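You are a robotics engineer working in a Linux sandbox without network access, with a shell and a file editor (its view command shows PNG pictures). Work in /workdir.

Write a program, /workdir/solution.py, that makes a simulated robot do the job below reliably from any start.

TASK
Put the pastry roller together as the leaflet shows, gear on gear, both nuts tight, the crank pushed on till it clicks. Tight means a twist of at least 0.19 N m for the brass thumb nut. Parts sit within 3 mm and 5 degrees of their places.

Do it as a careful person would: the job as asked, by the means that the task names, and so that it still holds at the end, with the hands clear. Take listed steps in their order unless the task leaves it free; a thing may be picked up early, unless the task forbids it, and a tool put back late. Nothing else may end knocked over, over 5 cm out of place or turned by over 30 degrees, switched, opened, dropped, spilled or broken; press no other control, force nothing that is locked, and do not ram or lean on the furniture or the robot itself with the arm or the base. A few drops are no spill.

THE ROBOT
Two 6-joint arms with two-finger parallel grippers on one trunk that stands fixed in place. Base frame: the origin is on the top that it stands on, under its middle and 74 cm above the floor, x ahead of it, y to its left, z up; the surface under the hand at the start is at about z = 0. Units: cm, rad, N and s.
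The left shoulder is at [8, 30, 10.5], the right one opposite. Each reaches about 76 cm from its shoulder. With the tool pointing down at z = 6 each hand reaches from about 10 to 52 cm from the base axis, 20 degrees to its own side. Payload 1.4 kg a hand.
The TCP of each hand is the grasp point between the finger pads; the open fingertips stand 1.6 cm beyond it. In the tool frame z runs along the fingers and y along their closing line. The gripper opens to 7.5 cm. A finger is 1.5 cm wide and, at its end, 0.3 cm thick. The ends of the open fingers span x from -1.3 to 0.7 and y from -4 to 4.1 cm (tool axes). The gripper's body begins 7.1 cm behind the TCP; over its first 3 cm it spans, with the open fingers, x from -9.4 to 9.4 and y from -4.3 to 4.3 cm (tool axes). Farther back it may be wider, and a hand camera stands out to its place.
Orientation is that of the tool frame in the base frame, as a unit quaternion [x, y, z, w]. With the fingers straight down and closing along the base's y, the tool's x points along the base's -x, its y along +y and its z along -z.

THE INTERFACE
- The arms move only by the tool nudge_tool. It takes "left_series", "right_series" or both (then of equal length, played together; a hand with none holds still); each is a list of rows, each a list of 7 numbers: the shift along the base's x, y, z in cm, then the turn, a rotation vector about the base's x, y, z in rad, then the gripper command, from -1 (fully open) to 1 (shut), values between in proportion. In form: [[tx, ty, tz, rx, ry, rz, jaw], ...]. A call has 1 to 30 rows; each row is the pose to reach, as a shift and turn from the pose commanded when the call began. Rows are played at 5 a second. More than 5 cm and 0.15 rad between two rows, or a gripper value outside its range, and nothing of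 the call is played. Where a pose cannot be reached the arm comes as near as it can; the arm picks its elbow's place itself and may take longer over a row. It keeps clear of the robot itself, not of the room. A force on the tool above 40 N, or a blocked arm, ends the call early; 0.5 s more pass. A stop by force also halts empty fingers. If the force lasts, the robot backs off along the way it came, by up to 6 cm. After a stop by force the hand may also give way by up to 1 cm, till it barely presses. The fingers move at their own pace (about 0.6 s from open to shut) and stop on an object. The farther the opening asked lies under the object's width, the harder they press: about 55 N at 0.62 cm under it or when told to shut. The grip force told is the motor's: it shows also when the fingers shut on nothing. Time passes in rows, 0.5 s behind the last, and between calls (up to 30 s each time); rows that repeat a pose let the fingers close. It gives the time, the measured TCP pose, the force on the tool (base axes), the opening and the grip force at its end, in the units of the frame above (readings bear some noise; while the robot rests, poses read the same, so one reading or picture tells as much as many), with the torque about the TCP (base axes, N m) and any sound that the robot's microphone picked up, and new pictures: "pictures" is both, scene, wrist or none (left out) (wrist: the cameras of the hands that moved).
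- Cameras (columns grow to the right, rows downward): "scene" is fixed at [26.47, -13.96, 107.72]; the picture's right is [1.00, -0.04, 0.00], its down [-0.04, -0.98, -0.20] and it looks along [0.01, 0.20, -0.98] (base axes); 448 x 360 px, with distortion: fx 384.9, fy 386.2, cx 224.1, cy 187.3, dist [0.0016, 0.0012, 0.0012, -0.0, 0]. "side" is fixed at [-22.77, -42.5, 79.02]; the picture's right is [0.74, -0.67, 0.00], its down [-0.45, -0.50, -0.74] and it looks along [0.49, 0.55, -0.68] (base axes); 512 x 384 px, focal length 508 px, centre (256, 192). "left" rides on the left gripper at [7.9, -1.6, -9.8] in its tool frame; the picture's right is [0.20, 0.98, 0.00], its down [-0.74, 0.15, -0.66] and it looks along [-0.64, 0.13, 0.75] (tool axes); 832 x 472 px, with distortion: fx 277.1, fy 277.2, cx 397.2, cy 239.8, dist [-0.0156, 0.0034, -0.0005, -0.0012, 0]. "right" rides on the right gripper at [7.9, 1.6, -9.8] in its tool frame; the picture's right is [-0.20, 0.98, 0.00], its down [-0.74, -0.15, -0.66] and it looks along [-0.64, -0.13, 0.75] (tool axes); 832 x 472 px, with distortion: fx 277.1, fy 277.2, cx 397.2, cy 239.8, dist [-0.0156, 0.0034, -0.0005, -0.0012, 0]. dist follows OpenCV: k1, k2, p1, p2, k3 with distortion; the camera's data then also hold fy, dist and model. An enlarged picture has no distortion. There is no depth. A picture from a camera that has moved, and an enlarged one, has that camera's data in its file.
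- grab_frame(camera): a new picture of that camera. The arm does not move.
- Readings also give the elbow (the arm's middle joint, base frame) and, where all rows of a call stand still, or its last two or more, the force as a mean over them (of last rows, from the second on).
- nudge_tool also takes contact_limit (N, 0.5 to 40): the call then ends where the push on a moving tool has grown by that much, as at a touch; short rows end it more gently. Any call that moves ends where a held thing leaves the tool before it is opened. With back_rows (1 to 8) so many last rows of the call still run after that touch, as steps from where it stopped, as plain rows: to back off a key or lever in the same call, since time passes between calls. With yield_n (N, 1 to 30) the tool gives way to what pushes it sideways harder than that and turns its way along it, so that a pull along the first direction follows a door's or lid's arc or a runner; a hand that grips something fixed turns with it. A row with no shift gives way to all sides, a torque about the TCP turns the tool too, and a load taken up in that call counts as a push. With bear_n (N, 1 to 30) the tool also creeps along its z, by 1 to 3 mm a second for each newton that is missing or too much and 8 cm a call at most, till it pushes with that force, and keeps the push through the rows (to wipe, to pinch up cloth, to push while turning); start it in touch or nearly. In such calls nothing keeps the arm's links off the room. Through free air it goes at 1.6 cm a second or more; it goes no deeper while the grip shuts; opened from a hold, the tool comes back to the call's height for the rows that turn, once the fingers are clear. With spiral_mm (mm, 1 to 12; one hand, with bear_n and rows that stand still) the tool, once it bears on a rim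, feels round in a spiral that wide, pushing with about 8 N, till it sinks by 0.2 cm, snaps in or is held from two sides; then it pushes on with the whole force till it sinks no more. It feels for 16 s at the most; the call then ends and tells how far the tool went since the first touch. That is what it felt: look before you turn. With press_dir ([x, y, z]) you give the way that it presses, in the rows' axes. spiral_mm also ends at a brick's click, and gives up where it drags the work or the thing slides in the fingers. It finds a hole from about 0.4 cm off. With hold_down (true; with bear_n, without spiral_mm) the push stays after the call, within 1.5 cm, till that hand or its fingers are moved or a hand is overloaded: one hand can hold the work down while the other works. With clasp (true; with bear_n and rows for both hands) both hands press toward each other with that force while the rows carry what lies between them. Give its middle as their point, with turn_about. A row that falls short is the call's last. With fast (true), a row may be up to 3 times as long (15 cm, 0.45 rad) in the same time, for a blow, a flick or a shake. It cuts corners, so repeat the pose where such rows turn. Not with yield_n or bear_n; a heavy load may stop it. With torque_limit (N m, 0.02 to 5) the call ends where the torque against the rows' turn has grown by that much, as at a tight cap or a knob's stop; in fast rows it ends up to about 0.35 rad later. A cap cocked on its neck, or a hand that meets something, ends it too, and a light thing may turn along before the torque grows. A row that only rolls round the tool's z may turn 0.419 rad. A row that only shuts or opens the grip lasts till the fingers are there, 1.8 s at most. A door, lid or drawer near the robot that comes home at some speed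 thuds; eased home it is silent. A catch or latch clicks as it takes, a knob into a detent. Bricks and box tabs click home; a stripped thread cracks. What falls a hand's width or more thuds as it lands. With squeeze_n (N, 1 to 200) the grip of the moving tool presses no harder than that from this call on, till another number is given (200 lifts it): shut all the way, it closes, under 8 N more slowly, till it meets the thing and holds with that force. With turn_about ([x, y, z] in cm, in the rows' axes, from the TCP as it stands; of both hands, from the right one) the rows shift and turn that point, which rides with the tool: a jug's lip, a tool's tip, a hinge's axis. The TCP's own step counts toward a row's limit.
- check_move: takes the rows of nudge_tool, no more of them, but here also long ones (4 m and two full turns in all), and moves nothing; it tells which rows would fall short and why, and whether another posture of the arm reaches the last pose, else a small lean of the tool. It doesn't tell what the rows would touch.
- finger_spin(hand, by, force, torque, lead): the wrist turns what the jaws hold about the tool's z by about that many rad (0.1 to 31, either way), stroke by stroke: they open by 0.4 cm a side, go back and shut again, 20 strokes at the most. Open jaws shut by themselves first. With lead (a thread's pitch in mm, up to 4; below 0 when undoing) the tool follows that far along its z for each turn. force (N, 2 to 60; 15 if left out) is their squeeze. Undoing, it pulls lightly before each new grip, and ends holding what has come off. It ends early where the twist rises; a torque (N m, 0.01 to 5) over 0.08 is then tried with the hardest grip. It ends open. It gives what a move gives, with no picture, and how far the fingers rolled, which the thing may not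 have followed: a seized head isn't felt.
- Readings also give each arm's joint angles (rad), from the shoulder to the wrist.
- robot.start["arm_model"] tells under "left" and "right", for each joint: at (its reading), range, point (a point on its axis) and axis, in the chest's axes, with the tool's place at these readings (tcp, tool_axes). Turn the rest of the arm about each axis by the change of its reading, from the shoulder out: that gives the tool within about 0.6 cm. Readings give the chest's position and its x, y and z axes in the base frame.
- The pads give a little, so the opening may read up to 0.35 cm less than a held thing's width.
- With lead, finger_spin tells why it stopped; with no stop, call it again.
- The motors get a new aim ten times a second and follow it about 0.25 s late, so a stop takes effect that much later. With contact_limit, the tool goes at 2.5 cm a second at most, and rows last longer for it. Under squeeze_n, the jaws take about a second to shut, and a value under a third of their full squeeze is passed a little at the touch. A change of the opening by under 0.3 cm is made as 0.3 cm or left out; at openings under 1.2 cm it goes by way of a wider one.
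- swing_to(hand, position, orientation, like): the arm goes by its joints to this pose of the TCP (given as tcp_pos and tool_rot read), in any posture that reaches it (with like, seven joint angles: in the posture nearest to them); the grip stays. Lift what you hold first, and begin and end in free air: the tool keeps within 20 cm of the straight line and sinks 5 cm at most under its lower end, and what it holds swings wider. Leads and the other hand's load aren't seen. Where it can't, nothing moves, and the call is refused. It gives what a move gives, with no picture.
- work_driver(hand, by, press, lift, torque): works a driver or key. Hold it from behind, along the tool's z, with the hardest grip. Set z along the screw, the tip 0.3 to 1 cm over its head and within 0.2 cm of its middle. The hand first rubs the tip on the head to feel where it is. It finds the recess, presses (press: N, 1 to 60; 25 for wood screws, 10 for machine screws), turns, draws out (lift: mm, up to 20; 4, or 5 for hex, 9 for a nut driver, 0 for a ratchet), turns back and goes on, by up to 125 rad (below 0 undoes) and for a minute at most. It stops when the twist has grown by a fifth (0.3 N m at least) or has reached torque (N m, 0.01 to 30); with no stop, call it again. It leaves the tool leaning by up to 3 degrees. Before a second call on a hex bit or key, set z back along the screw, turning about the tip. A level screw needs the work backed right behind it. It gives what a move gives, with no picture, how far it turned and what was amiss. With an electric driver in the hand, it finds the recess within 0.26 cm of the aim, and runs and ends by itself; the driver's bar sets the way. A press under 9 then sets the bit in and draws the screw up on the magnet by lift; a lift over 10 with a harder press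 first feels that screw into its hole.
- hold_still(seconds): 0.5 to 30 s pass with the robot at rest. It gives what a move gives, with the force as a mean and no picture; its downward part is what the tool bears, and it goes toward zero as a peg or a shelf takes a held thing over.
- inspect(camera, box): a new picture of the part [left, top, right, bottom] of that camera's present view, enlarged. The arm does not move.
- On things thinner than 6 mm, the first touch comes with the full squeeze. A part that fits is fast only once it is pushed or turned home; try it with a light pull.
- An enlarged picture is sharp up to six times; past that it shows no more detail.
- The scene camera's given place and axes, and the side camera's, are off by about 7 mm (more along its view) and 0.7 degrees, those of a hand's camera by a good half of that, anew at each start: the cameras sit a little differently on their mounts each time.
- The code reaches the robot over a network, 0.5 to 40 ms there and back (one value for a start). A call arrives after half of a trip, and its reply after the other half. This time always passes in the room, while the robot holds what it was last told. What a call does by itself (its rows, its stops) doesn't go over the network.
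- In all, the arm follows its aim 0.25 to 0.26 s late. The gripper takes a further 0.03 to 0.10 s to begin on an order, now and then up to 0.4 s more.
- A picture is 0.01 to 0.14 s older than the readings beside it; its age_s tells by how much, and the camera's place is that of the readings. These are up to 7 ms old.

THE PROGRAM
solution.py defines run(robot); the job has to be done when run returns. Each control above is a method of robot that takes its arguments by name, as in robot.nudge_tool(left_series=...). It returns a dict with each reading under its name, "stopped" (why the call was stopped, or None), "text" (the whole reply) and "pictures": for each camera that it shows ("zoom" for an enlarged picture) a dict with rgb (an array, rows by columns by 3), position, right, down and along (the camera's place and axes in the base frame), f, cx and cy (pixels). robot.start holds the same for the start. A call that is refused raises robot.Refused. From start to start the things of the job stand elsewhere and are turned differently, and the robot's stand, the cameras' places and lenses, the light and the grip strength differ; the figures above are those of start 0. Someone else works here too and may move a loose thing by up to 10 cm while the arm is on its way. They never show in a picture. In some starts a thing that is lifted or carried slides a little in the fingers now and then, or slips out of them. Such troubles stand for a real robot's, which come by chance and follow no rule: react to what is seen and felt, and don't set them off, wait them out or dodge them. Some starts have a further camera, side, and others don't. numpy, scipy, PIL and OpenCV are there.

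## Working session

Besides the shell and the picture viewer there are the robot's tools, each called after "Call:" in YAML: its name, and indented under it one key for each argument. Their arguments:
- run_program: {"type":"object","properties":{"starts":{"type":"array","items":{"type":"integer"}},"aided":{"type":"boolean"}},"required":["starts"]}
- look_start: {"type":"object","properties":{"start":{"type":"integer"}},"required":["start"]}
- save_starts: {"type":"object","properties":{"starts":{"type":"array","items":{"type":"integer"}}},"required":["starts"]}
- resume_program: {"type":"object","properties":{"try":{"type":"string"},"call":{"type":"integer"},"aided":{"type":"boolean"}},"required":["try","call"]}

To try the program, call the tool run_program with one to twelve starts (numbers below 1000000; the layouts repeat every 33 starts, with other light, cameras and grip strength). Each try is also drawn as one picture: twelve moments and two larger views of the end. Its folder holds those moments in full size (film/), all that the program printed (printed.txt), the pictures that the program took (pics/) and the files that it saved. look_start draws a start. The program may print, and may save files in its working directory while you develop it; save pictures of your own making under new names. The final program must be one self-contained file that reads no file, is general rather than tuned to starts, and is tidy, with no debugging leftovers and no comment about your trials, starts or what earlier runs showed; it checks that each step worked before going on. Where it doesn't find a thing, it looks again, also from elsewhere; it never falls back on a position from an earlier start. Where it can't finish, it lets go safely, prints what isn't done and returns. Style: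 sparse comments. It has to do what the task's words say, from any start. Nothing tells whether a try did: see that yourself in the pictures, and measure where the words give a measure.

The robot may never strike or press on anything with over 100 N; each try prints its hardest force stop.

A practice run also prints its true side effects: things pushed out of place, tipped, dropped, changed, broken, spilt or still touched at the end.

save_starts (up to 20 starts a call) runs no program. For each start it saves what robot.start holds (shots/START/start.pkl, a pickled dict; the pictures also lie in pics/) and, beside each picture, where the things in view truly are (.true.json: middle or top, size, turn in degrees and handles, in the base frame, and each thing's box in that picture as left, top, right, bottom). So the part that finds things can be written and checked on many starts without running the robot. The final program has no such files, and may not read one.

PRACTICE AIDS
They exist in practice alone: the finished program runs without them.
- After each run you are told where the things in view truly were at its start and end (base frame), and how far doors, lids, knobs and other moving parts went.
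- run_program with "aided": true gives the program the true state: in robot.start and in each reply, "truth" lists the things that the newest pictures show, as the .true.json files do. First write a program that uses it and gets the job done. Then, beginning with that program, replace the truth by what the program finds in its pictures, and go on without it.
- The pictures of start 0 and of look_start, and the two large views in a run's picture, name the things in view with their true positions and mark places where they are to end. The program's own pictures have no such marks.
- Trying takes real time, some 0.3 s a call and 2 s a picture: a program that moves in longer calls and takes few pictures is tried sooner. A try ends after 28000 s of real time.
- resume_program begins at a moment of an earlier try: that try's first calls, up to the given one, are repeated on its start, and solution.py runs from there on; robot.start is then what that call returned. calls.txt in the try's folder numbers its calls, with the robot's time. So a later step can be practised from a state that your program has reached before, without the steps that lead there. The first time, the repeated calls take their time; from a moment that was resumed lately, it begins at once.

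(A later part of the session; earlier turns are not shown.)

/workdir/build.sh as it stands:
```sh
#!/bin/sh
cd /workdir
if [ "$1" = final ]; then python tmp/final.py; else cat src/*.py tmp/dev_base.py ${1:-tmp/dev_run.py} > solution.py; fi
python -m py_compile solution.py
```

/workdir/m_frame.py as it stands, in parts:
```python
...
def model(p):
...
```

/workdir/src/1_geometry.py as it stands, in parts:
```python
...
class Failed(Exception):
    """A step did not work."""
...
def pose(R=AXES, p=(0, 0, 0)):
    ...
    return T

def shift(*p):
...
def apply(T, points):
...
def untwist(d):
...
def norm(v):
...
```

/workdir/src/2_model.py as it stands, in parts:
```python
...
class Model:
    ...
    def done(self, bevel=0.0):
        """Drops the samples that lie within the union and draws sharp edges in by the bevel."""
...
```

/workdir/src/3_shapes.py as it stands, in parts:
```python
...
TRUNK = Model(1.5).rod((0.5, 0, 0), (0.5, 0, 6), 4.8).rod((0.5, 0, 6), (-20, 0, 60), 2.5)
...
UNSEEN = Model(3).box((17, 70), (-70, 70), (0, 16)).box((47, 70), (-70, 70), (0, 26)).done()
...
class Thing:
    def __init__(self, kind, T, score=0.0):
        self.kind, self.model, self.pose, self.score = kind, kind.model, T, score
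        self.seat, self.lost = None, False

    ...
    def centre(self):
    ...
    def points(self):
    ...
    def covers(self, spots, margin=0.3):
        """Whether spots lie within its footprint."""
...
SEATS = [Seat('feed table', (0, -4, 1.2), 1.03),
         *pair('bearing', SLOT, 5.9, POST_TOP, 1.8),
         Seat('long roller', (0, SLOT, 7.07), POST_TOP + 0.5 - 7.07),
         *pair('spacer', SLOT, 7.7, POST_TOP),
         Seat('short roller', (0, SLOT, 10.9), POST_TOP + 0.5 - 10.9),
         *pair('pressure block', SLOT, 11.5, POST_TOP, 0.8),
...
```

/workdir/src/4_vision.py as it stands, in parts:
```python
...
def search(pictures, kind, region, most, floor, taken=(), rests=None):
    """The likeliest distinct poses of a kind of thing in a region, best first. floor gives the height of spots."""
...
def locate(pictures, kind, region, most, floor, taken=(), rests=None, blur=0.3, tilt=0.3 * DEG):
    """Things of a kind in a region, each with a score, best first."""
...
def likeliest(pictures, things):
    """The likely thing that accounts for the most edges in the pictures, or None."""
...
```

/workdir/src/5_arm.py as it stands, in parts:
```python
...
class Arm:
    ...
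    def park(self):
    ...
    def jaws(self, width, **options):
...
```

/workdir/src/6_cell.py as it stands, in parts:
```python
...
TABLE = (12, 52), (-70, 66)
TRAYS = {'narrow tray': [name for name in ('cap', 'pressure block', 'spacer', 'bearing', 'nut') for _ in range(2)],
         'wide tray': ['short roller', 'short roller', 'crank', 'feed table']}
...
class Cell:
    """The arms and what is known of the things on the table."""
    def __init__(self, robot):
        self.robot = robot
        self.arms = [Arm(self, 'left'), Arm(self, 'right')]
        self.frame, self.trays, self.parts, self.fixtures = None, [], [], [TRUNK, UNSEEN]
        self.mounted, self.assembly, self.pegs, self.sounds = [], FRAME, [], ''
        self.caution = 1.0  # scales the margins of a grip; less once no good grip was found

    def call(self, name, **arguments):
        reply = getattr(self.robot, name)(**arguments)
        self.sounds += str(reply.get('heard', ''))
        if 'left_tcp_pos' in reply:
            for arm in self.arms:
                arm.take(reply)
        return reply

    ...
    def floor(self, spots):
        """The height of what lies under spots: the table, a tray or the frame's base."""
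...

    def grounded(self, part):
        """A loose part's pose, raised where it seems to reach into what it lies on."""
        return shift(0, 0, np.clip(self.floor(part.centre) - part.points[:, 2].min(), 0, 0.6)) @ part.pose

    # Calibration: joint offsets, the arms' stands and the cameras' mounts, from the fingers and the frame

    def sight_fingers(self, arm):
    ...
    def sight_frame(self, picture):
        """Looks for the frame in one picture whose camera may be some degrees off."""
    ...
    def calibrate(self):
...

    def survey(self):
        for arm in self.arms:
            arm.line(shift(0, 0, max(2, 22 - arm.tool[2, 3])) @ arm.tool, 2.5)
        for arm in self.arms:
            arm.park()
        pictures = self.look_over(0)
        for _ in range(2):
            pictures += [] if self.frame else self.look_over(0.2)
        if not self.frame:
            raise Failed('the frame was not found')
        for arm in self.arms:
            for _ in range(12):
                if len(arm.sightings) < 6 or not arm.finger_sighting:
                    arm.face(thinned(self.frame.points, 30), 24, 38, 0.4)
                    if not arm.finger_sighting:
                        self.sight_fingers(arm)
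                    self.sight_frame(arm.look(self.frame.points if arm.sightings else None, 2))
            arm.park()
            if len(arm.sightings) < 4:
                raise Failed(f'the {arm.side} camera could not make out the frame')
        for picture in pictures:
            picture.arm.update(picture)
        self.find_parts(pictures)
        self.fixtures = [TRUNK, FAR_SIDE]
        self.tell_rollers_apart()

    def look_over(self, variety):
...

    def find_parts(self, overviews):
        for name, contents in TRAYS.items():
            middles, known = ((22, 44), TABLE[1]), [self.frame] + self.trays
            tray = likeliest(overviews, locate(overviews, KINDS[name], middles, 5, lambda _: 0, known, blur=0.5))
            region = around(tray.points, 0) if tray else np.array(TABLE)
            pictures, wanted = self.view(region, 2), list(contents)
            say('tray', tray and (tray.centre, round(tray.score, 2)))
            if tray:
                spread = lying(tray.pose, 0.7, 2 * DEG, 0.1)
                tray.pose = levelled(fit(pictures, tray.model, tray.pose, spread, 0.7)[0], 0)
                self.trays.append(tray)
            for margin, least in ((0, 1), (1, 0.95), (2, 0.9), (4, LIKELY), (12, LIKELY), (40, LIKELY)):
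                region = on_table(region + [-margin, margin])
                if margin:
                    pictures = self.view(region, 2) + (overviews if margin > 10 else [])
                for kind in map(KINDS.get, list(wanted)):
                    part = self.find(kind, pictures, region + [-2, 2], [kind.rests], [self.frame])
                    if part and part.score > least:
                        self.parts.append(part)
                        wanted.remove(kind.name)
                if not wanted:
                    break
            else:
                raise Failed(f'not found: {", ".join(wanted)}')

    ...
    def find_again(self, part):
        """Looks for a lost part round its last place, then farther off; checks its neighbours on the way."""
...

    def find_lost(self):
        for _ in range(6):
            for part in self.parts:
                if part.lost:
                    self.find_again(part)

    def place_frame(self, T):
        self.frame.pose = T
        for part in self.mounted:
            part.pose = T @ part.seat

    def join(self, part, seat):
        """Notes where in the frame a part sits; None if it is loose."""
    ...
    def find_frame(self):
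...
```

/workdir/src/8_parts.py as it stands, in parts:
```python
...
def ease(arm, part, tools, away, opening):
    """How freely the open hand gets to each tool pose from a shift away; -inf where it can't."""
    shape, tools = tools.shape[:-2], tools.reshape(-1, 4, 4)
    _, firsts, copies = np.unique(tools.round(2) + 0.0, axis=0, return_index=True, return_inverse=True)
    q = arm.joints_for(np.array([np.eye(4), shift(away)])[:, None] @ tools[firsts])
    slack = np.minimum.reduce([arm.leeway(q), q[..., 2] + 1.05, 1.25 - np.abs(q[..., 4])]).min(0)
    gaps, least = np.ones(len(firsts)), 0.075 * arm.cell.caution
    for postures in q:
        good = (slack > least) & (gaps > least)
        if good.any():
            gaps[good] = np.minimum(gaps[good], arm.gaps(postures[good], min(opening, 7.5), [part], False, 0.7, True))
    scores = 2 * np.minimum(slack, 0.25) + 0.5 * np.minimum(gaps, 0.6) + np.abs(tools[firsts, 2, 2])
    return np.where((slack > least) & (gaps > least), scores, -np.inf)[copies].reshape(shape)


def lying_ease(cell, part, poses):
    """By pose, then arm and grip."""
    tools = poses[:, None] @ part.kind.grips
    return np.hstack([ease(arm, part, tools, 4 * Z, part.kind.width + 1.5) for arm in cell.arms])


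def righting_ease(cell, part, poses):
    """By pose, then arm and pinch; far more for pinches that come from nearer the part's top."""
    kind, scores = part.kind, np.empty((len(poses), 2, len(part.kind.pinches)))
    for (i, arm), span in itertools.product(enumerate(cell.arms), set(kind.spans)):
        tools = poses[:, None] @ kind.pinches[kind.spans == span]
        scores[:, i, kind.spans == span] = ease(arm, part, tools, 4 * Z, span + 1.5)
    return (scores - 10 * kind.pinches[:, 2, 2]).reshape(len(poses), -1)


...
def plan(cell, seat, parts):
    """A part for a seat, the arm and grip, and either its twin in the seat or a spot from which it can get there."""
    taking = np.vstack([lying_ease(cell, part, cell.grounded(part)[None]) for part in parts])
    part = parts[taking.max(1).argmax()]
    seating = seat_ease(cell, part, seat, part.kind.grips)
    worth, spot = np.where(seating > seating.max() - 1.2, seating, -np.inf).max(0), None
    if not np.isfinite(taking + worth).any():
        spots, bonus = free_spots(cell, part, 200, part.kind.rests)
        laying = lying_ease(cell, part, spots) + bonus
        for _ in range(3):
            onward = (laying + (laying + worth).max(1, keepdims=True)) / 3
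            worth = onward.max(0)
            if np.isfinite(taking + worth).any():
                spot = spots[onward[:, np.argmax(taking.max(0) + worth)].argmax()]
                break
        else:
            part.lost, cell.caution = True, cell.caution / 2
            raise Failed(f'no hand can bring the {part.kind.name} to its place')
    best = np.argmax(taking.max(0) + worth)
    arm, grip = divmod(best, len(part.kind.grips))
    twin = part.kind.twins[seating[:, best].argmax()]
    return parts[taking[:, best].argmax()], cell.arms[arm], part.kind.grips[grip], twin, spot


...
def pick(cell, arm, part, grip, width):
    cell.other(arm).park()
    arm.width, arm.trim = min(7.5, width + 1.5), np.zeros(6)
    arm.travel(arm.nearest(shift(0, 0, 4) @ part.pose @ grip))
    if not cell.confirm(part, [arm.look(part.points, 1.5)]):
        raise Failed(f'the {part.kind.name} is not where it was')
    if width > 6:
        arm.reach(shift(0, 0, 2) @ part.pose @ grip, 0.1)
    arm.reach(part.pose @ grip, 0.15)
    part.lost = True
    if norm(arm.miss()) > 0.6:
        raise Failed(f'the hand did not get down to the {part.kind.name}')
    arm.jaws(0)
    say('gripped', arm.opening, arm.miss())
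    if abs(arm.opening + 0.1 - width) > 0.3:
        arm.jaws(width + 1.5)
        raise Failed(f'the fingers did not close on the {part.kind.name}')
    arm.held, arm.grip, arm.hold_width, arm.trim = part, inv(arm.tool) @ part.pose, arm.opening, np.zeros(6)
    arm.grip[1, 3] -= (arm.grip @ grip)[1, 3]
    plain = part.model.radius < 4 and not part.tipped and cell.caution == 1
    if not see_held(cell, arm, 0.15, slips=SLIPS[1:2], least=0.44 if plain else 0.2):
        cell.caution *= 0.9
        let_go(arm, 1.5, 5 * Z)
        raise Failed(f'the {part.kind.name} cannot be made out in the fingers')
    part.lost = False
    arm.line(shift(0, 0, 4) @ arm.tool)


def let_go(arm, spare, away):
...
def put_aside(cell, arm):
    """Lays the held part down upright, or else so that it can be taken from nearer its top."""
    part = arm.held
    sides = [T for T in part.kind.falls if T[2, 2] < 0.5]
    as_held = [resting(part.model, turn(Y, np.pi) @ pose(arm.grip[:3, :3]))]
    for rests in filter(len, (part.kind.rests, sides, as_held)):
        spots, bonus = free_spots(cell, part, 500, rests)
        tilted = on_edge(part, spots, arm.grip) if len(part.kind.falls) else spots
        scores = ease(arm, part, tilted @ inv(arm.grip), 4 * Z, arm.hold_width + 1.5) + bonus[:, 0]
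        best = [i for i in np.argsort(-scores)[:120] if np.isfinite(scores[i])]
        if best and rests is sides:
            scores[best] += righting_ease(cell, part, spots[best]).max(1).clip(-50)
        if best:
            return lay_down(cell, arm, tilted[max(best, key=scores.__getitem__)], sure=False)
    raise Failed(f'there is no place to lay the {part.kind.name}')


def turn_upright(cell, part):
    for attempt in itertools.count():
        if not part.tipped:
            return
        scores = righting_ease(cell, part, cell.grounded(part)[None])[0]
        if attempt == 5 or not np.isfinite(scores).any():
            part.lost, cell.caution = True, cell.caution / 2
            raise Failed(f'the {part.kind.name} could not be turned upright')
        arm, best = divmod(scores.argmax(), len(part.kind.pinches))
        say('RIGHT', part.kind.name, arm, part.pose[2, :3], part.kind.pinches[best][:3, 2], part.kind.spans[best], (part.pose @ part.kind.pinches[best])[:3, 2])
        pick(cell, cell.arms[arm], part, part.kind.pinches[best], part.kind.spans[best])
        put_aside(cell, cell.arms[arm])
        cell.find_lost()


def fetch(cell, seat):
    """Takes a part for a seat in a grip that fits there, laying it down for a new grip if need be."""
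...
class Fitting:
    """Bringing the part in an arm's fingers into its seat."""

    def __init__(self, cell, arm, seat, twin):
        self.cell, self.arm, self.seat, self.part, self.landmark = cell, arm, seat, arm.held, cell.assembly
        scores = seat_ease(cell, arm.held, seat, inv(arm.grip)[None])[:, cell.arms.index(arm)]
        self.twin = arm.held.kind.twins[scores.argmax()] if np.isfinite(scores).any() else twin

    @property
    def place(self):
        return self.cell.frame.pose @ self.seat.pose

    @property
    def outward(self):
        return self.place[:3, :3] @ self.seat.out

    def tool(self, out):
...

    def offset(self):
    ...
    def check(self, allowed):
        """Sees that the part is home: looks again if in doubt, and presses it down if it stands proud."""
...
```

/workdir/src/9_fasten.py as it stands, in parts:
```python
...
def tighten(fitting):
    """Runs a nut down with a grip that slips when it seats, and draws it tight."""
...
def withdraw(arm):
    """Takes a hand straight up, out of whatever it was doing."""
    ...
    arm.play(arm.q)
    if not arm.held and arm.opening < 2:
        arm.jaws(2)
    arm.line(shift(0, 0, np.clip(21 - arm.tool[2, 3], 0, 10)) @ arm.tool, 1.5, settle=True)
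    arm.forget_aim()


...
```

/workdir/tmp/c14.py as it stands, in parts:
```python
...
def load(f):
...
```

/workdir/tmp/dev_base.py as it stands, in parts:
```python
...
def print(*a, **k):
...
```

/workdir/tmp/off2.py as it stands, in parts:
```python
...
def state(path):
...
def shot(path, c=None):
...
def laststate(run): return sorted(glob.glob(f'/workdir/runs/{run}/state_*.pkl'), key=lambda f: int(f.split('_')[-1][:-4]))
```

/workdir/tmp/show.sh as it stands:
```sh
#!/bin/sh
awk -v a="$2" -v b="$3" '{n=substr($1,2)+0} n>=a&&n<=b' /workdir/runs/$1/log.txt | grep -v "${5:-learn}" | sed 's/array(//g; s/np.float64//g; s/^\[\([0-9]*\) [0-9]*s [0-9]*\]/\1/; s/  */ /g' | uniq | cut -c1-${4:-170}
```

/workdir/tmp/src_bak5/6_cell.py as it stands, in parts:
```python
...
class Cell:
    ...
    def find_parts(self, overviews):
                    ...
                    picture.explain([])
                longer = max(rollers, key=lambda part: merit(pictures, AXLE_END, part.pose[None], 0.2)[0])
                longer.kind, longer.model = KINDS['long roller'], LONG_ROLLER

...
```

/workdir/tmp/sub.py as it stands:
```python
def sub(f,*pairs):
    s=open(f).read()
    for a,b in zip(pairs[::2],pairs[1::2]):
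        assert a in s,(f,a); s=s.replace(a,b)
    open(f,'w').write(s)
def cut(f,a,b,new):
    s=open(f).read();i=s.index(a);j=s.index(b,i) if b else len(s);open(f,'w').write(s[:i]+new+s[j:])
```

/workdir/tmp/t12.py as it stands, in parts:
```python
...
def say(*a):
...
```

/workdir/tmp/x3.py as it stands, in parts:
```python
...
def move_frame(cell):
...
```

```bash
cd /workdir; cp -r src tmp/src_bak8; cat > tmp/ed.py <<'EOF'
from sub import *
f='../src/6_cell.py'
sub(f,"('cap', 'pressure block', 'spacer', 'bearing', 'nut')","('pressure block', 'cap', 'spacer', 'bearing', 'nut')",
'''    def find_parts(self, overviews):
        for name, contents in TRAYS.items():
            middles, known = ((22, 44), TABLE[1]), [self.frame] + self.trays
            tray = likeliest(overviews, locate(overviews, KINDS[name], middles, 5, lambda _: 0, known, blur=0.5))
''','''    def find_tray(self, pictures, name):
        """The tray best borne out by its looks and by the first of its contents; or None."""
        known, telling = [self.frame] + self.trays, KINDS[TRAYS[name][0]]
        trays = locate(pictures, KINDS[name], ((22, 44), TABLE[1]), 5, lambda _: 0, known, blur=0.5)
        parts = locate(pictures, telling, TABLE, 4, lambda _: TRAY_FLOOR, known, blur=0.5)
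        say('trays', [(t.centre[:2], round(t.score, 2)) for t in trays + parts])
        return likeliest(pictures, [tray for tray in trays if parts and tray.covers(parts[0].centre)] or trays)

    def find_parts(self, overviews):
        for name, contents in TRAYS.items():
            tray = self.find_tray(overviews, name)
''')
EOF
cd tmp; python ed.py; cd ..; cat tmp/lib.py; cat tmp/t12.py | head -30; ls runs | tail -60 | tr '\n' ' '
```

```text
import pickle,sys,os,time,glob
for f in sorted(glob.glob('/workdir/src/[1-9]*.py')): exec(compile(open(f).read(),f,'exec'))
np.set_printoptions(precision=3,suppress=True,linewidth=200)
Model.halo=getattr(Model,'halo',.05)
def draw(p,items,k=1,im=None,gamma=.75):
    if im is None: im=cv2.resize((255*np.clip(p.rgb/230,0,1)**gamma).astype(np.uint8),None,fx=k,fy=k,interpolation=cv2.INTER_CUBIC if k>1 else cv2.INTER_AREA)
    for n,(m,T) in enumerate(items):
        P,t=p.visible(m,T)
        for e in(-.25,0,.25):
            for u,v in p.project(apply(inv(p.camera)@T,P+e*m.spacing*t))*k:
                if 0<=u<im.shape[1]-1 and 0<=v<im.shape[0]-1: im[int(v),int(u)]=[(255,0,255),(0,80,255)][n%2 if len(items)==2 else 0]
    return im
def sheet(ims,cols,name='/workdir/tmp/a.png',w=None):
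    if w: ims=[cv2.resize(i,(w,int(i.shape[0]*w/i.shape[1])),interpolation=cv2.INTER_AREA) for i in ims]
    h=max(i.shape[0] for i in ims);w=max(i.shape[1] for i in ims)
    ims=[np.pad(i,((0,h-i.shape[0]),(0,w-i.shape[1]),(0,0))) for i in ims];ims+=[ims[0]*0]*(-len(ims)%cols)
    cv2.imwrite(name,np.vstack([np.hstack(ims[k:k+cols]) for k in range(0,len(ims),cols)])[...,::-1])
def bundle(views,build,par,free,reaches,prior=.3):
    """views: dicts(pics,T,spread[,prior]); build(par,view)->Model"""
    par0=dict(par);nv=len(views)
    for reach in reaches:
        rows=[];cache={}
        for vi,v in enumerate(views):
            v.setdefault('prior',v['T'].copy())
            for p in v['pics']:
                key=getattr(p,'key',0)
                if key not in cache: cache[key]=(build(par,key),[build({**par,k:par[k]+1e-6},key) for k in free])
                m,ms=cache[key];T=v['T'];eye=(inv(T)@p.camera)[:3,3]
                e=edge_equations(p,m,T,reach)
                if e is None: continue
                allp,_=outline(m.edges,eye);P,_=p.visible(m,T)
                from scipy.spatial import cKDTree
                D=[]
                for m2 in ms:
                    q,_=outline(m2.edges,eye);d,i=cKDTree(q).query(P);dp=(q[i]-P)/1e-6;dp[d>1e-4]=0;D.append(np.sum(dp*e[0][:,:3],1))
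                J=np.zeros((len(P),6*nv+len(free)));J[:,6*vi:6*vi+6]=e[0]
                if free: J[:,6*nv:]=np.array(D).T
                rows.append((J,e[1],e[2]))
        J,r,c=map(np.concatenate,zip(*rows));B=np.zeros((J.shape[1],)*2);off=np.zeros(J.shape[1])
        for vi,v in enumerate(views): B[6*vi:6*vi+6,6*vi:6*vi+6]=np.linalg.inv(v['spread']);off[6*vi:6*vi+6]=twist(inv(v['prior'])@v['T'])
        for j,k in enumerate(free): B[6*nv+j,6*nv+j]=1/prior**2;off[6*nv+j]=par[k]-par0[k]
        x=np.zeros(len(off))
        for width in(6,4,3,2,2,2):
            w=c/(1+((r-J@x)/width)**2)**2;H=J.T*w@J+B;x=np.linalg.solve(H,J.T*w@r-B@off)
        for vi,v in enumerate(views): v['T']=v['T']@untwist(x[6*vi:6*vi+6])
        for j,k in enumerate(free): par[k]+=x[6*nv+j]
    sd=np.sqrt(np.diag(np.linalg.inv(H)))[6*nv:]
    print('med',np.median(np.abs(r[c>0])).round(2),'found',(w.sum()/c.sum()).round(2),' '.join(f'{k}={par[k]:.3f}±{s:.3f}' for k,s in zip(free,sd)))
def say(*a): print(*a)
exec(open('/workdir/tmp/off2.py').read())
import re
FOUND=[]
def say(*a):
    if a[0]=="see_frame": FOUND.append(max(a[1]))
TN={'bearing':'brass bearing','spacer':'spacer block','pressure block':'pressure block','cap':'cheek cap','nut':'brass thumb nut','feed table':'feed table','crank':'crank','long roller':'long-axle roller','short roller':'short-axle roller'}
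def tl(s): t=s['truth'] or [];return t if isinstance(t,list) else t['things']
def setup(run,n):
    """cell as it was before picture n"""
    c=state([f for f in laststate(run) if int(f.split('_')[-1][:-4])<=n][-1]);p=shot(f'/workdir/runs/{run}/shots/%04d.pkl'%n,c);s=p.s
    for a in c.arms: a.held=None
    arm=p.arm;arm.q=arm.goal=s['q'];arm.opening=s['opening'];F=c.frame.pose=s['things'][0][1]
    c.parts=[Thing(KINDS[k],T) for k,T in s['things'][1:]]
    for t in c.parts:
        if any(norm((inv(F)@t.pose)[:3,3]-x.pose[:3,3])<.01 for x in SEATS): t.seat=inv(F)@t.pose
    if s['held']:
        arm.held=Thing(KINDS[s['held'][0]],s['tool']@s['held'][1]);arm.grip=s['held'][1].copy();c.parts.append(arm.held)
    c.join(c.parts[0],c.parts[0].seat)
    return c,arm,p
def sees(run):
    L=open(f'/workdir/runs/{run}/log.txt').read()
    a=sorted({int(x) for x in re.findall(r'\[(\d+) \S+ \S+\] see_held',L)}&{int(x) for x in re.findall(r'\[(\d+) \S+ \S+\] see_frame',L)})
    return [(n,.4 if re.search(r'\[%d \S+ \S+\] see_held 0.09'%n,L) else .08 if re.search(r'\[%d \S+ \S+\] see_held 0.04'%n,L) else .2) for n in a]
def trueframe(run,s):
    F=[x for x in tl(s) if 'frame' in x['name']]
    if not F: return None
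    last=[pickle.load(open(f,'rb')) for f in sorted(glob.glob(f'/workdir/runs/{run}/shots/*.pkl'))[-40:]] if run not in CACHE else CACHE[run];CACHE[run]=last
    yaw=F[0]['yaw']*DEG
    for z in last:
        B=[x['centre'] for x in tl(z) if x['name'] in('cheek cap','spacer block','brass bearing') and x['centre'][2]>6]
028_start29 028_start3 028_start4 028_start7 028_start8 029_start1 029_start12 029_start22 029_start3 029_start5 029_start6 030_start1 030_start12 030_start33 030_start37 030_start42 030_start47 030_start53 030_start54 030_start57 030_start58 030_start6 030_start63 031_start12 031_start16 031_start17 031_start19 031_start20 031_start23 031_start27 031_start28 031_start30 031_start33 031_start47 031_start57 032_start13 032_start21 032_start24 032_start26 032_start28 032_start31 032_start32 032_start4 032_start5 032_start6 032_start7 032_start9 033_start101 033_start102 033_start105 033_start107 033_start109 033_start110 033_start114 033_start117 033_start121 033_start123 033_start127 033_start128 034_start109 
```

```bash
cd /workdir; cat tmp/x1.py; cat > tmp/c12.py <<'EOF'
exec(open('/workdir/tmp/t12.py').read().split("if __name__")[0]);exec(open('/workdir/tmp/lay2.py').read())
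L=[]
def say(*a):
    if a[0]=='trays': L.append(a[1])
def cell_of(run):
    files=sorted(glob.glob(f'runs/{run}/shots/*.pkl'))
    if laststate(run): return state(laststate(run)[0]),files
    c=Cell(Fake);first=int(re.search(r'\[(\d+) \S+ \S+\] tray',open(f'runs/{run}/log.txt').read())[1]);done=set()
    P=[shot(f) for f in files if int(f[-8:-4])<first-4]
    for p in P:
        a=p.arm=c.arms[p.s['side']=='right']
        if a.side not in done:
            done.add(a.side);a.given_mount=inv(p.s['tool'])@p.s['camera']@inv(untwist(ERROR_MEANS[12:]));a.calibrate(ERROR_MEANS)
            a.q=p.q;a.opening=p.s['opening'];a.look=lambda *x,p=p:p;c.sight_fingers(a);p.skip=1
    P=[p for p in P if not hasattr(p,'skip')]
    for p in P[:6][::-1]+P[6:]: c.sight_frame(p)
    return c,files
if __name__=='__main__':
  for run in [r for r in sorted(os.listdir('runs')) if r[:3] in sys.argv[2:] or r in sys.argv[2:]][int(sys.argv[1])::2]:
    c,files=cell_of(run);s=int(run.split('start')[1]);was=[t.centre[:2] for t in c.trays];c.parts,c.trays=[],[]
    over=[p for p in (shot(f,c) for f in files[:10]) if p.size[0]==832 and p.f[0]<300][:6];out=[];L.clear()
    for name in TRAYS:
        t=c.find_tray(over,name);out.append(t and t.centre[:2].round(1))
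        if t: c.trays.append(t)
    print(run,s%33,out,'miss',[norm(a-b).round(1) for a,b in zip(out,was) if a is not None],' | '.join(' '.join('%d:%.2f'%(x[0][1],x[1]) for x in l) for l in L),flush=True)
EOF
export OMP_NUM_THREADS=1; (timeout 550 python tmp/c12.py 0 033 032 > tmp/o0.txt 2>&1 &  timeout 550 python tmp/c12.py 1 033 032 > tmp/o1.txt 2>&1; wait); cat tmp/o0.txt tmp/o1.txt | sed 's/array//g; s/np.float64//g'
```

```text
_mount, _recover, _move_frame = mount, recover, move_frame
def truth_all(c):
    t = c.call('grab_frame', camera='scene').get('truth') or []
    t = t if isinstance(t, list) else t['things']
    say('   ALL', '; '.join(f"{x['name'][-9:]} {x['centre']} y{x['yaw']:.0f} t{x.get('tilt')}" for x in t if x['name'] in NAMES))
def move_frame(cell):
    say('survey', [len(a.sightings) for a in cell.arms], cell.frame.pose[:2, 3], round(heading(cell.frame.pose) / DEG, 1)); save(cell, 'survey')
    _move_frame(cell)
def mount(cell, seat):
    save(cell, 'SEAT %d' % SEATS.index(seat))
    _mount(cell, seat)
def recover(cell):
    truth_all(cell); save(cell, 'mishap'); _recover(cell)
032_start13 13 [([32.8, 37.2]), ([ 31. , -20.1])] miss [(0.2), (0.0)] 37:1.44 37:1.44 37:1.41 33:0.93 -19:0.87 30:1.40 30:1.40 30:1.21 30:0.86 | -20:1.18 -20:1.16 -20:1.15 -19:0.99 -19:0.94 -18:1.19 -18:1.19 -17:1.07 -17:1.07
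032_start24 24 [([34. , 36.7]), ([ 32.2, -19.1])] miss [] 36:1.14 58:1.13 57:1.01 57:0.99 58:0.86 30:1.30 30:1.29 30:1.14 30:0.74 | -19:1.14 -19:1.14 -18:1.00 -18:0.99 -18:0.97 -17:1.05 -17:1.03 -17:0.97 -17:0.97
032_start28 28 [([34.1, 37.1]), ([ 35.5, -20.9])] miss [(0.4), (0.1)] 37:1.39 37:1.37 36:1.35 -23:0.93 -20:0.82 30:1.24 30:1.19 30:0.90 30:0.90 | -20:1.09 -20:1.06 -20:1.06 -20:0.91 -20:0.91 -19:0.95 -19:0.84 -19:0.82 -19:0.81
032_start32 32 [([33.5, 37.7]), ([ 33. , -20.4])] miss [(0.2), (0.5)] 37:1.44 37:1.42 37:1.40 37:1.40 -20:0.89 31:1.40 31:1.27 31:0.93 31:0.92 | -20:1.16 -20:1.15 -20:1.12 -20:0.91 -20:0.91 -19:1.01 -19:1.01 -19:0.96 -19:0.96
032_start5 5 [([33.9,  7.6]), ([ 32.7, -51.3])] miss [(0.1), (0.2)] 7:1.28 7:1.26 8:1.24 -48:1.05 29:1.01 1:1.23 1:1.16 1:0.83 1:0.83 | -51:1.25 -51:1.25 -51:1.25 -52:0.94 -52:0.94 -50:1.09 -50:1.08 -50:0.96 -48:0.80
032_start7 7 [([33.6,  6.8]), ([ 31.8, -48.9])] miss [(0.1), (0.5)] 6:1.22 29:1.02 29:1.02 29:1.00 29:0.87 0:0.97 0:0.97 0:0.97 0:0.70 | -48:1.25 -49:1.24 -48:1.21 -49:1.06 -49:1.06 -47:1.12 -47:1.11 -47:0.98 -47:0.90
033_start101 2 [([34.1, 36.2]), ([ 33. , -21.2])] miss [(0.4), (0.5)] 36:1.36 36:1.36 36:1.36 36:1.34 -18:0.94 29:1.33 29:1.33 29:1.32 29:1.27 | -21:1.31 -21:1.29 -21:1.29 -22:1.00 -22:0.94 -20:1.15 -20:1.04 -21:1.03 -21:1.03
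033_start105 6 [([34.2, 47.3]), ([ 32.5, -11.7])] miss [] 47:1.22 -14:0.93 -11:0.92 -11:0.87 -10:0.84 40:1.35 40:1.34 40:1.28 40:0.87 | -11:1.20 -11:1.19 -11:1.19 -11:0.92 -11:0.91 -10:1.07 -11:1.07 -10:1.05 -10:1.05
033_start109 10 [([34.4, 37.2]), ([ 33.5, -20.1])] miss [(0.2), (0.2)] 37:1.38 37:1.38 37:1.36 37:1.35 -19:0.82 30:1.42 30:1.42 30:1.38 30:0.90 | -20:1.24 -20:1.24 -19:1.17 -20:0.89 -20:0.89 -19:1.09 -19:1.09 -19:1.02 -19:1.01
033_start114 15 [([33.6,  6.7]), ([ 32.6, -50.3])] miss [(0.1), (0.2)] 6:1.36 6:1.35 6:1.32 -47:0.95 -51:0.94 0:1.46 0:1.16 0:0.79 0:0.78 | -50:1.35 -50:1.34 -50:1.34 -50:1.34 -50:0.99 -50:1.33 -50:1.32 -49:1.31 -49:1.31
033_start121 22 [([33.7, 37.5]), ([ 33.4, -19.3])] miss [(0.3), (0.3)] 37:1.32 37:1.32 37:1.32 37:1.31 -22:0.96 30:1.45 30:1.44 30:1.42 30:1.42 | -19:1.25 -19:1.25 -19:1.23 -18:0.86 -19:0.84 -18:1.07 -18:1.04 -18:1.04 -18:0.93
033_start127 28 [([34.1, 37.1]), ([ 34.1, -19.9])] miss [(0.1), (0.5)] 37:1.36 37:1.34 37:1.34 37:1.34 -19:0.85 30:1.45 30:1.35 30:1.35 30:0.92 | -19:1.19 -19:1.18 -19:1.17 -20:0.92 -20:0.92 -19:1.16 -19:1.16 -19:1.02 -19:0.95
032_start21 21 [([33.5, 36.3]), ([ 30.6, -18. ])] miss [(0.1), (0.2)] 36:1.38 36:1.38 36:1.38 36:1.38 36:1.36 30:1.29 30:1.29 30:1.24 29:0.89 | -17:1.24 -17:1.24 -17:1.01 -17:0.99 -17:0.98 -16:1.09 -17:1.09 -17:1.06 -17:1.02
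032_start26 26 [([34.1, 36.9]), ([ 31.4, -19.5])] miss [(0.2), (0.2)] 36:1.30 37:1.29 37:1.26 37:1.26 -18:0.91 30:1.36 30:1.36 30:1.27 30:0.90 | -19:1.10 -19:1.10 -20:0.94 -18:0.92 -19:0.89 -18:1.08 -17:1.00 -17:1.00 -17:1.00
032_start31 31 [([33.1, 36.8]), ([ 32.8, -19.2])] miss [(0.0), (0.2)] 36:1.37 36:1.37 36:1.37 -22:0.95 58:0.93 30:1.37 30:1.32 30:1.32 30:0.89 | -19:1.21 -19:1.21 -18:0.92 -18:0.92 -18:0.92 -18:1.11 -18:1.08 -18:1.08 -14:0.87
032_start4 4 [([33.4, 35.8]), ([ 31.1, -19.7])] miss [(0.2), (0.1)] 35:1.39 36:1.36 35:1.29 -19:0.95 -18:0.89 29:1.29 29:1.29 29:1.13 29:0.89 | -19:1.24 -19:1.22 -19:1.21 -18:0.97 -19:0.96 -18:1.17 -18:1.17 -18:1.17 -18:0.99
032_start6 6 [([34.1, 47. ]), ([ 32.3, -11. ])] miss [(0.2), (0.3)] 46:1.10 -14:1.00 -11:0.98 -11:0.98 -8:0.92 40:1.01 40:1.00 40:0.89 40:0.82 | -11:1.26 -11:1.25 -11:1.25 -11:0.93 -11:0.92 -10:1.15 -10:1.15 -11:1.11 -11:1.11
032_start9 9 [([33.4, 37.3]), ([ 32.8, -21.3])] miss [(0.1), (0.2)] 37:1.41 37:1.41 37:1.39 37:1.39 -21:0.97 31:1.37 31:1.26 31:1.26 30:0.84 | -21:1.23 -21:1.23 -21:1.23 -21:1.23 -21:1.03 -20:1.11 -20:1.11 -20:1.07 -20:1.07
033_start102 3 [([34.2, 37. ]), ([ 32.1, -21.4])] miss [(0.3), (0.1)] 37:1.43 37:1.42 37:1.32 37:1.32 -18:0.93 30:1.30 30:1.30 30:1.30 30:1.27 | -21:1.25 -21:1.24 -21:1.23 -21:1.22 -21:0.87 -20:1.16 -21:1.07 -21:1.06 -21:1.05
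033_start107 8 [([33.6, 36.6]), ([ 31.7, -17.1])] miss [(0.2), (0.4)] 36:1.37 36:1.35 36:1.35 36:1.35 30:1.44 30:1.36 30:1.36 30:1.36 | -17:1.19 -17:1.15 -17:1.14 -17:0.83 -17:0.82 -16:1.05 -16:1.05 -15:0.95 -15:0.94
033_start110 11 [([33.6, 36.3]), ([ 30.9, -20.2])] miss [(0.2), (0.4)] 36:1.39 36:1.39 36:1.35 36:1.35 36:1.31 30:1.52 30:1.52 30:1.31 30:0.94 | -19:1.20 -20:1.19 -20:1.17 -20:0.92 -20:0.88 -19:1.21 -20:1.10 -20:1.10 -19:0.93
033_start117 18 [([33.5,  5.4]), ([ 31.2, -49.7])] miss [(0.4), (0.5)] 5:1.46 5:1.46 5:1.45 -47:0.96 -49:0.92 0:1.19 -1:1.17 -1:0.81 -1:0.81 | -49:1.32 -49:1.32 -49:1.32 -49:0.96 -49:0.96 -49:1.27 -49:1.23 -50:1.14 -50:1.14
033_start123 24 [([34.3, 36.7]), ([ 32.3, -18.4])] miss [(0.2), (0.5)] 36:1.28 36:1.28 36:1.17 -15:0.94 -18:0.83 30:1.38 30:1.38 30:1.24 30:1.24 | -18:1.14 -18:1.10 -18:1.10 -18:0.97 -18:0.94 -17:1.05 -17:1.05 -17:1.00 -17:1.00
033_start128 29 [([34.2,  7. ]), ([ 32. , -49.2])] miss [(0.2), (0.2)] 7:1.31 7:1.27 29:0.98 29:0.98 59:0.83 0:1.34 0:1.34 0:1.27 0:1.27 | -49:1.11 57:0.95 58:0.94 54:0.93 54:0.93 -46:1.32 -46:1.31 -48:1.20 -48:1.00
```

```bash
cd /workdir; cat > tmp/z1.py <<'EOF'
exec(open('/workdir/tmp/off2.py').read())
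import re
R=[]
for run in sorted(os.listdir('runs')):
    if run[:3] not in('032','033') or not laststate(run): continue
    L=[l for l in open(f'runs/{run}/log.txt') if 'learn' not in l]
    st=pickle.load(open(laststate(run)[0],'rb'));P0=[(d['kind'],d['pose']) for d in st['parts']]
    for i,l in enumerate(L[:-4]):
        if 'FETCH' in l and 'confirm' in L[i+1] and 'gripped' in L[i+2] and 'see_held' in L[i+3]:
            n=int(L[i+1][1:].split()[0]);s=pickle.load(open(f'runs/{run}/shots/%04d.pkl'%n,'rb'))
            name=re.search(r'FETCH (.*?) (left|right)',l)[1]
            k,T=min([(k,T) for k,T in s['things'] if k==name],key=lambda x:norm(x[1][:2,3]-s['tool'][:2,3]))
            if not any(np.allclose(T,U) for _,U in P0) or name=='crank': continue
            z=apply(T,np.vstack(KINDS[k].model.corners))[:,2].min()-TRAY_FLOOR
            v=lambda l:np.array(re.findall(r'\[([^\[\]]*)\]',l)[1].split(),float)
            R.append((run,name,z,v(L[i+1])[2],v(L[i+3])[2],norm(v(L[i+1])[:2]),norm(v(L[i+3])[:2])))
A=np.array([r[2:] for r in R]);print(len(A),A.mean(0),A.std(0))
for lo,hi in((-2,-.5),(-.5,-.3),(-.3,-.1),(-.1,.1),(.1,.3),(.3,2)):
    m=(A[:,0]>lo)&(A[:,0]<=hi);print(lo,hi,m.sum(),A[m].mean(0),A[m].std(0))
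EOF
python tmp/z1.py
```

```text
207 [-0.132  0.014  0.042  0.238  0.097] [0.262 0.26  0.096 0.181 0.075]
-2 -0.5 20 [-0.618  0.388  0.101  0.308  0.124] [0.098 0.254 0.144 0.24  0.084]
-0.5 -0.3 27 [-0.385  0.199  0.055  0.279  0.106] [0.058 0.229 0.114 0.137 0.087]
-0.3 -0.1 66 [-0.199  0.067  0.05   0.252  0.093] [0.061 0.159 0.085 0.187 0.086]
-0.1 0.1 65 [ 0.006 -0.082  0.027  0.165  0.09 ] [0.058 0.138 0.079 0.115 0.055]
0.1 0.3 19 [ 0.201 -0.259  0.009  0.217  0.108] [0.06  0.133 0.054 0.142 0.069]
0.3 2 10 [ 0.427 -0.433 -0.005  0.41   0.072] [0.113 0.132 0.069 0.27  0.037]
```

```bash
cd /workdir; grep -n -E "PRINT|saved" runs/033_start110/log.txt | cut -c1-150; python - <<'EOF'
exec(open('/workdir/tmp/lib.py').read())
for k in KINDS.values():
    print(k.name,[round(float(apply(T,k.model.points)[:,2].min()),2) for T in list(k.rests)+list(k.falls)])
EOF
python tmp/p1.py 33:110:401:8; grep -n caution src/*.py
```

```text
20:[74 277s 410] saved survey
36:[145 408s 592] saved SEAT 0
68:[174 476s 679] saved SEAT 1
100:[209 561s 774] saved SEAT 2
134:[246 656s 873] saved SEAT 3
160:[267 700s 920] saved SEAT 4
184:[289 749s 977] saved SEAT 5
215:[322 827s 1076] saved SEAT 6
240:[344 880s 1130] saved SEAT 7
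273:[380 970s 1218] saved SEAT 8
276:[383 981s 1228] PRINT Mishap: the pressure block is not where it was.
278:[384 981s 1228] saved mishap
282:[400 1033s 1274] PRINT Mishap: no hand can bring the pressure block to its place.
284:[401 1033s 1276] saved mishap
289:[415 1077s 1313] PRINT Mishap: no hand can bring the pressure block to its place.
291:[416 1077s 1315] saved mishap
296:[430 1124s 1355] PRINT Mishap: no hand can bring the pressure block to its place.
298:[431 1124s 1357] saved mishap
303:[446 1172s 1397] PRINT Mishap: no hand can bring the pressure block to its place.
305:[447 1172s 1399] saved mishap
340:[491 1288s 1510] saved SEAT 9
363:[512 1338s 1567] saved SEAT 10
385:[531 1376s 1620] saved SEAT 11
431:[600 1531s 1955] saved SEAT 12
496:[710 1796s 2479] saved SEAT 13
513:[731 1854s 2532] PRINT Mishap: the crank slipped from the fingers.
515:[732 1854s 2533] saved mishap
550:[778 1969s 2659] PRINT The pastry roller is put together.
frame [0.0]
narrow tray [0.0]
wide tray [0.0]
bearing [0.0, 0.02, 0.0, -0.0]
spacer [0.0, 0.02, 0.02, -0.0]
pressure block [0.0, 0.02, 0.0]
long roller [0.0]
short roller [0.0]
feed table [0.01, 0.01, -0.0]
cap [0.0, 0.0]
nut [0.0, -0.0, -0.0, 0.0]
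crank [0.0, 0.0]
33:110:401:8 [array([ 0.  ,  0.01, -0.  , -0.04,  0.  ,  0.02]), array([ 0.  ,  0.01,  0.  ,  0.02, -0.01, -0.  ])]
[27.78  28.322  1.174] 89.21783081143438
left seat [-0.   0.  -0.1 -inf -inf -inf -inf -inf -0.   0.  -0.1 -inf -inf -inf -inf -inf]
 lee [-1.02 -1.01 -1.   -0.99 -0.98 -0.97 -0.95 -0.94  0.44  0.59  0.56  0.41  0.27  0.12 -0.03 -0.17]
 gap [-0.14 -0.14 -0.13 -0.09 -0.19 -0.19 -0.21 -3.19 -0.14 -0.14 -0.12 -0.09 -0.12 -0.2  -0.27 -0.28]
 gap.8 [ 0.05  0.07  0.08  0.07  0.05  0.03 -0.21 -3.19  0.03  0.04  0.06  0.07  0.07  0.05  0.02 -0.07]
right seat [-0.1  1.4 -inf -inf -inf -inf -inf -inf -0.1  1.4 -inf -inf -inf -inf -inf -inf]
src/5_arm.py:97:        own, spare = [(ARM_LINKS[0], self.stand), (TRUNK, np.eye(4))], 1.5 * self.cell.caution
src/6_cell.py:30:        self.caution = 1.0  # scales the margins of a grip; less once no good grip was found
src/8_parts.py:11:    gaps, least = np.ones(len(firsts)), 0.075 * arm.cell.caution
src/8_parts.py:79:            part.lost, cell.caution = True, cell.caution / 2
src/8_parts.py:132:    plain = part.model.radius < 4 and not part.tipped and cell.caution == 1
src/8_parts.py:134:        cell.caution *= 0.9
src/8_parts.py:192:            part.lost, cell.caution = True, cell.caution / 2
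src/9_fasten.py:115:    name, fitting, cell.caution = seat.kind.name, None, 1.0
```

```bash
cd /workdir; cat > tmp/ed.py <<'EOF'
from sub import *
f='../src/6_cell.py'
sub(f,'''        reply = getattr(self.robot, name)(**arguments)
''','''        try:
            reply = getattr(self.robot, name)(**arguments)
        except self.robot.Refused as refusal:
            raise Failed(f'the robot refused: {refusal}') from refusal
''','''    def call(self, name''','''    @property
    def spare(self):
        """How much wider than a loose part the fingers open."""
        return 0.7 + 0.8 * self.caution

    def call(self, name''',
'''    def grounded(self, part):
        """A loose part's pose, raised where it seems to reach into what it lies on."""
        return shift(0, 0, np.clip(self.floor(part.centre) - part.points[:, 2].min(), 0, 0.6)) @ part.pose

''','',
'''    def survey(self):
        for arm in self.arms:
''','''    def survey(self):
        self.trays, self.parts, self.fixtures = [], [], [TRUNK, UNSEEN]
        for arm in self.arms:
''',
'''        pictures = self.look_over(0)
        for _ in range(2):
            pictures += [] if self.frame else self.look_over(0.2)
''','''        pictures = self.look_over(0.2 if self.arms[0].used else 0)
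''',
"self.frame, self.trays, self.parts, self.fixtures = None, [], [], [TRUNK, UNSEEN]","self.frame, self.trays, self.parts, self.fixtures = None, [], [], []",
'''    def find_lost(self):
        for _ in range(6):
            for part in self.parts:
                if part.lost:
                    self.find_again(part)
''','''    def find_lost(self):
        """Finds the parts that are lost, and sets the height of loose ones by what they lie on."""
        for part in 6 * self.parts:
            if part.lost:
                self.find_again(part)
        for part in self.parts:
            rise = self.floor(part.centre) - part.points[:, 2].min()
            if part.seat is None and rise > -0.9:
                part.pose = shift(0, 0, rise) @ part.pose
''')
f='../src/8_parts.py'
sub(f,'''    gaps, least = np.ones(len(firsts)), 0.075 * arm.cell.caution
    for postures in q:
        good = (slack > least) & (gaps > least)
        if good.any():
''','''    gaps, least = np.where(slack > 0.075 * arm.cell.caution, 0.6, -1), 0.25 * arm.cell.caution - 0.175
    for postures in q:
        good = gaps > least
        if good.any():
''','''    scores = 2 * np.minimum(slack, 0.25) + 0.5 * np.minimum(gaps, 0.6) + np.abs(tools[firsts, 2, 2])
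    return np.where((slack > least) & (gaps > least), scores, -np.inf)[copies].reshape(shape)
''','''    scores = 2 * np.minimum(slack, 0.25) + np.minimum(0.5 * gaps, 5 * gaps) + np.abs(tools[firsts, 2, 2])
    return np.where(gaps > least, scores, -np.inf)[copies].reshape(shape)
''',"part.kind.width + 1.5) for arm","part.kind.width + cell.spare) for arm",
"span + 1.5)","span + cell.spare)",
"cell.grounded(part)[None]","part.pose[None]",
"min(7.5, width + 1.5)","min(7.5, width + cell.spare)",
"    if width > 6:\n","    if arm.width < width + 1.2:\n",
"arm.jaws(width + 1.5)","arm.jaws(width + cell.spare)",
"let_go(arm, 1.5, 5 * Z)","let_go(arm, cell.spare, 5 * Z)",
"arm.hold_width + 1.5)","arm.hold_width + cell.spare)",
'''            part.lost, cell.caution = True, cell.caution / 2
            raise Failed(f'no hand can''','''            part.lost, part.awkward, cell.caution = True, cell.caution < 0.6, cell.caution / 2
            raise Failed(f'no hand can''',
'''def turn_upright(cell, part):
    for attempt in itertools.count():
        if not part.tipped:
            return
''','''def set_straight(cell, part):
    """Takes a part that is tipped or hemmed in by any pinch, until it stands upright with room about it."""
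    for attempt in itertools.count():
        if not (part.kind.falls and (part.tipped or part.awkward)):
            return
        part.awkward = False
''',"could not be turned upright","could not be set straight","turn_upright(cell, part)","set_straight(cell, part)")
sub('../src/3_shapes.py',"self.seat, self.lost = None, False","self.seat, self.lost, self.awkward = None, False, False")
f='../src/9_fasten.py'
cut(f,'def mount(cell, seat)',None,'''def persist(cell, step, attempts, remedy=None):
    """Carries out a step, anew after each mishap."""
    for attempt in range(attempts):
        try:
            if attempt and remedy:
                remedy(cell)
            return step()
        except MISHAPS as trouble:
            print(f'Mishap: {trouble}.')
    raise Failed('too many mishaps')


def mount(cell, seat):
    name, fitting, cell.caution = seat.kind.name, None, 1.0
    insert, allowed = {'nut': (set_on_stud, seat.depth), 'crank': (push_on, 0.45)}.get(name, (Fitting.set_in, 0.3))

    def step():
        nonlocal fitting
        if fitting is None or fitting.part.seat is None:
            fitting = fetch(cell, seat)
            insert(fitting)
        fitting.check(allowed)
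        if name == 'nut':
            tighten(fitting)
            cell.find_frame()

    persist(cell, step, 10, recover)


def run(robot):
    cell, left = Cell(robot), list(SEATS)
    try:
        persist(cell, cell.survey, 4)
        persist(cell, lambda: move_frame(cell), 4, recover)
        while left:
            mount(cell, left[0])
            left.pop(0)
        print('The pastry roller is put together.')
    except Failed as trouble:
        print(f'Stopped: {trouble}. Not mounted: {", ".join(seat.kind.name for seat in left)}.')
    for arm in cell.arms:
        try:
            if left:
                withdraw(arm)
            if arm.held:
                put_aside(cell, arm)
            arm.park()
        except MISHAPS as trouble:
            print(f'The {arm.side} hand stays where it is: {trouble}.')
''')
EOF
cd tmp; python ed.py; cd ..; sed -n 1,40p src/1_geometry.py; grep -n grounded src/*.py tmp/x*.py tmp/t9.py; grep -n turn_upright tmp/x*.py
```

```text
"""Assembles the pastry roller. Units: cm, rad, N. Poses are 4x4 matrices."""
import functools
import heapq
import itertools
import re

import cv2
import numpy as np
from scipy.optimize import least_squares
from scipy.sparse.csgraph import dijkstra
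from scipy.spatial import ConvexHull
from scipy.spatial.transform import Rotation

X, Y, Z = AXES = np.eye(3)
DEG = np.pi / 180


class Failed(Exception):
    """A step did not work."""


# ---------------------------------------------------------------- geometry

def rot(vector):
    vector = np.array(vector, float)
    return Rotation.from_rotvec(vector.reshape(-1, 3)).as_matrix().reshape(vector.shape + (3,))


def rotvec(R):
    return Rotation.from_matrix(R).as_rotvec()


def pose(R=AXES, p=(0, 0, 0)):
    R, p = np.asarray(R), np.asarray(p)
    T = np.zeros(np.broadcast_shapes(R.shape[:-2], p.shape[:-1]) + (4, 4))
    T[..., :3, :3], T[..., :3, 3], T[..., 3, 3] = R, p, 1
    return T


def shift(*p):
```

```bash
cd /workdir; cat > tmp/ed.py <<'EOF'
from sub import *
sub('../src/1_geometry.py','''    """A step did not work."""

''','''    """A step did not work."""


MISHAPS = Failed, ValueError, cv2.error  # the last two come of a picture that nothing can be fitted to

''')
sub('../src/9_fasten.py','''    if not arm.held and arm.opening < 2:
        arm.jaws(2)
''','''    if not arm.held and (arm.opening < 2 or arm.reading['finger_force'] > 2):
        arm.jaws(max(2, arm.opening + 1.1))
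''')
EOF
cd tmp; python ed.py; cd ..; cat tmp/t9.py; ./build.sh tmp/x1.py; cat > tmp/p2.py <<'EOF'
exec(open('/workdir/tmp/off2.py').read())
def say(*a): pass
for a in sys.argv[1:]:
    r,s,n,k=a.split(':');c=state('/workdir/runs/%03d_start%s/state_%s.pkl'%(int(r),s,n));seat=SEATS[int(k)]
    parts=[p for p in c.parts if p.kind is seat.kind and p.seat is None]
    for c.caution in(1,.5,.25):
        for p in c.parts: p.lost=False
        c.find_lost()
        try:
            part,arm,grip,twin,spot=plan(c,seat,parts);print(a,c.caution,part.centre,arm.side,grip[:3,2],spot is not None)
        except Failed as e: print(a,e)
        print('   pinch',righting_ease(c,parts[0],parts[0].pose[None]).max())
EOF
grep -E "PRINT|saved" runs/033_start123/log.txt | cut -c1-150
```

```text
exec(open('/workdir/tmp/off2.py').read()); exec(open('/workdir/tmp/lay2.py').read())
say=lambda *a:0
c=state(laststate('026_start0')[0])
for a in c.arms: a.held=None;a.calibrate(randerr(a));a.q=a.goal=a.parked.copy()
for s in (eval(sys.argv[1]) if ',' in sys.argv[1] else range(int(sys.argv[1]),33,2)):
    t0=time.time();miss=fill(c,s);c.join(c.parts[0],None)
    c.pegs=[(PEGS,p.pose) for p in c.parts if 'roller' in p.kind.name]
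    for a in c.arms:
        e=randerr(a)
        if len(sys.argv)>3: e[3]=float(sys.argv[3]);a.calibrate(e);e[6:9]-=(a.pose_at(inverse(np.eye(4),HOME))-a.base@HOME)[:3,3]
        a.calibrate(e)
    r=[] if handy(c,c.frame.pose,5) else frame_route(c)
    G=min([clearance([(FRAME,T[None])],c.things([c.frame]),3,False)[0] for _,T in r]+[3])
    if r: c.frame.pose=r[-1][1]
    for _ in range(50):
        e=np.random.normal(size=3)*[1,1,5*DEG]*float(sys.argv[2]);T=flat(*(c.frame.pose[:2,3]+e[:2]),heading(c.frame.pose)+e[2],FEET)
        if handy(c,T,5) and clearance([(FRAME,T[None])],c.things([c.frame]),2,False)[0]>.3: break
    c.frame.pose=T
    out=''
    for seat in SEATS:
        c.caution=1
        try:
            for n in range(5):
                for k in range(4):
                    for p in c.parts: p.lost=False
                    try: part,arm,grip,twin,spot=plan(c,seat,[p for p in c.parts if p.kind is seat.kind and p.seat is None]);break
                    except Failed:
                        out+='!'
                        if k==3: raise
                out+=arm.side[0]
                if spot is None: break
                part.pose=spot
            if seat.kind.name=='nut': y=swing(arm,c.frame.pose@seat.pose);out+='%d'%((y[0]-y[-1])/DEG)
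        except Failed as e:
            ps=[p for p in c.parts if p.kind is seat.kind and p.seat is None];ps[0].lost=False;print(seat.kind.name,'take',np.isfinite(np.vstack([lying_ease(c,p,p.pose[None]) for p in ps])).sum(),'seat',np.isfinite(seat_ease(c,ps[0],seat,seat.kind.grips)).sum())
            out+='FAIL';part=[p for p in c.parts if p.kind is seat.kind and p.seat is None][0];twin=np.eye(4)
        c.join(part,seat.pose@twin);out+=' '
    print(s,c.frame.pose[:2,3].round(),round(heading(c.frame.pose)/DEG),len(r),'gap %.1f'%G,out,len(miss),round(time.time()-t0),flush=True)
[75 284s 420] saved survey
[169 475s 652] saved SEAT 0
[191 526s 710] saved SEAT 1
[214 577s 764] saved SEAT 2
[235 623s 813] saved SEAT 3
[272 717s 910] saved SEAT 4
[293 762s 965] saved SEAT 5
[313 802s 1012] saved SEAT 6
[334 852s 1062] saved SEAT 7
[355 898s 1117] saved SEAT 8
[388 968s 1189] saved SEAT 9
[409 1012s 1239] saved SEAT 10
[409 1012s 1241] PRINT Mishap: no hand can bring the cap to its place.
[410 1012s 1242] saved mishap
[446 1104s 1328] saved SEAT 11
[513 1258s 1621] saved SEAT 12
[513 1258s 1622] PRINT Mishap: no hand can bring the nut to its place.
[514 1258s 1625] saved mishap
[596 1460s 1968] saved SEAT 13
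[637 1563s 2098] PRINT The pastry roller is put together.
```

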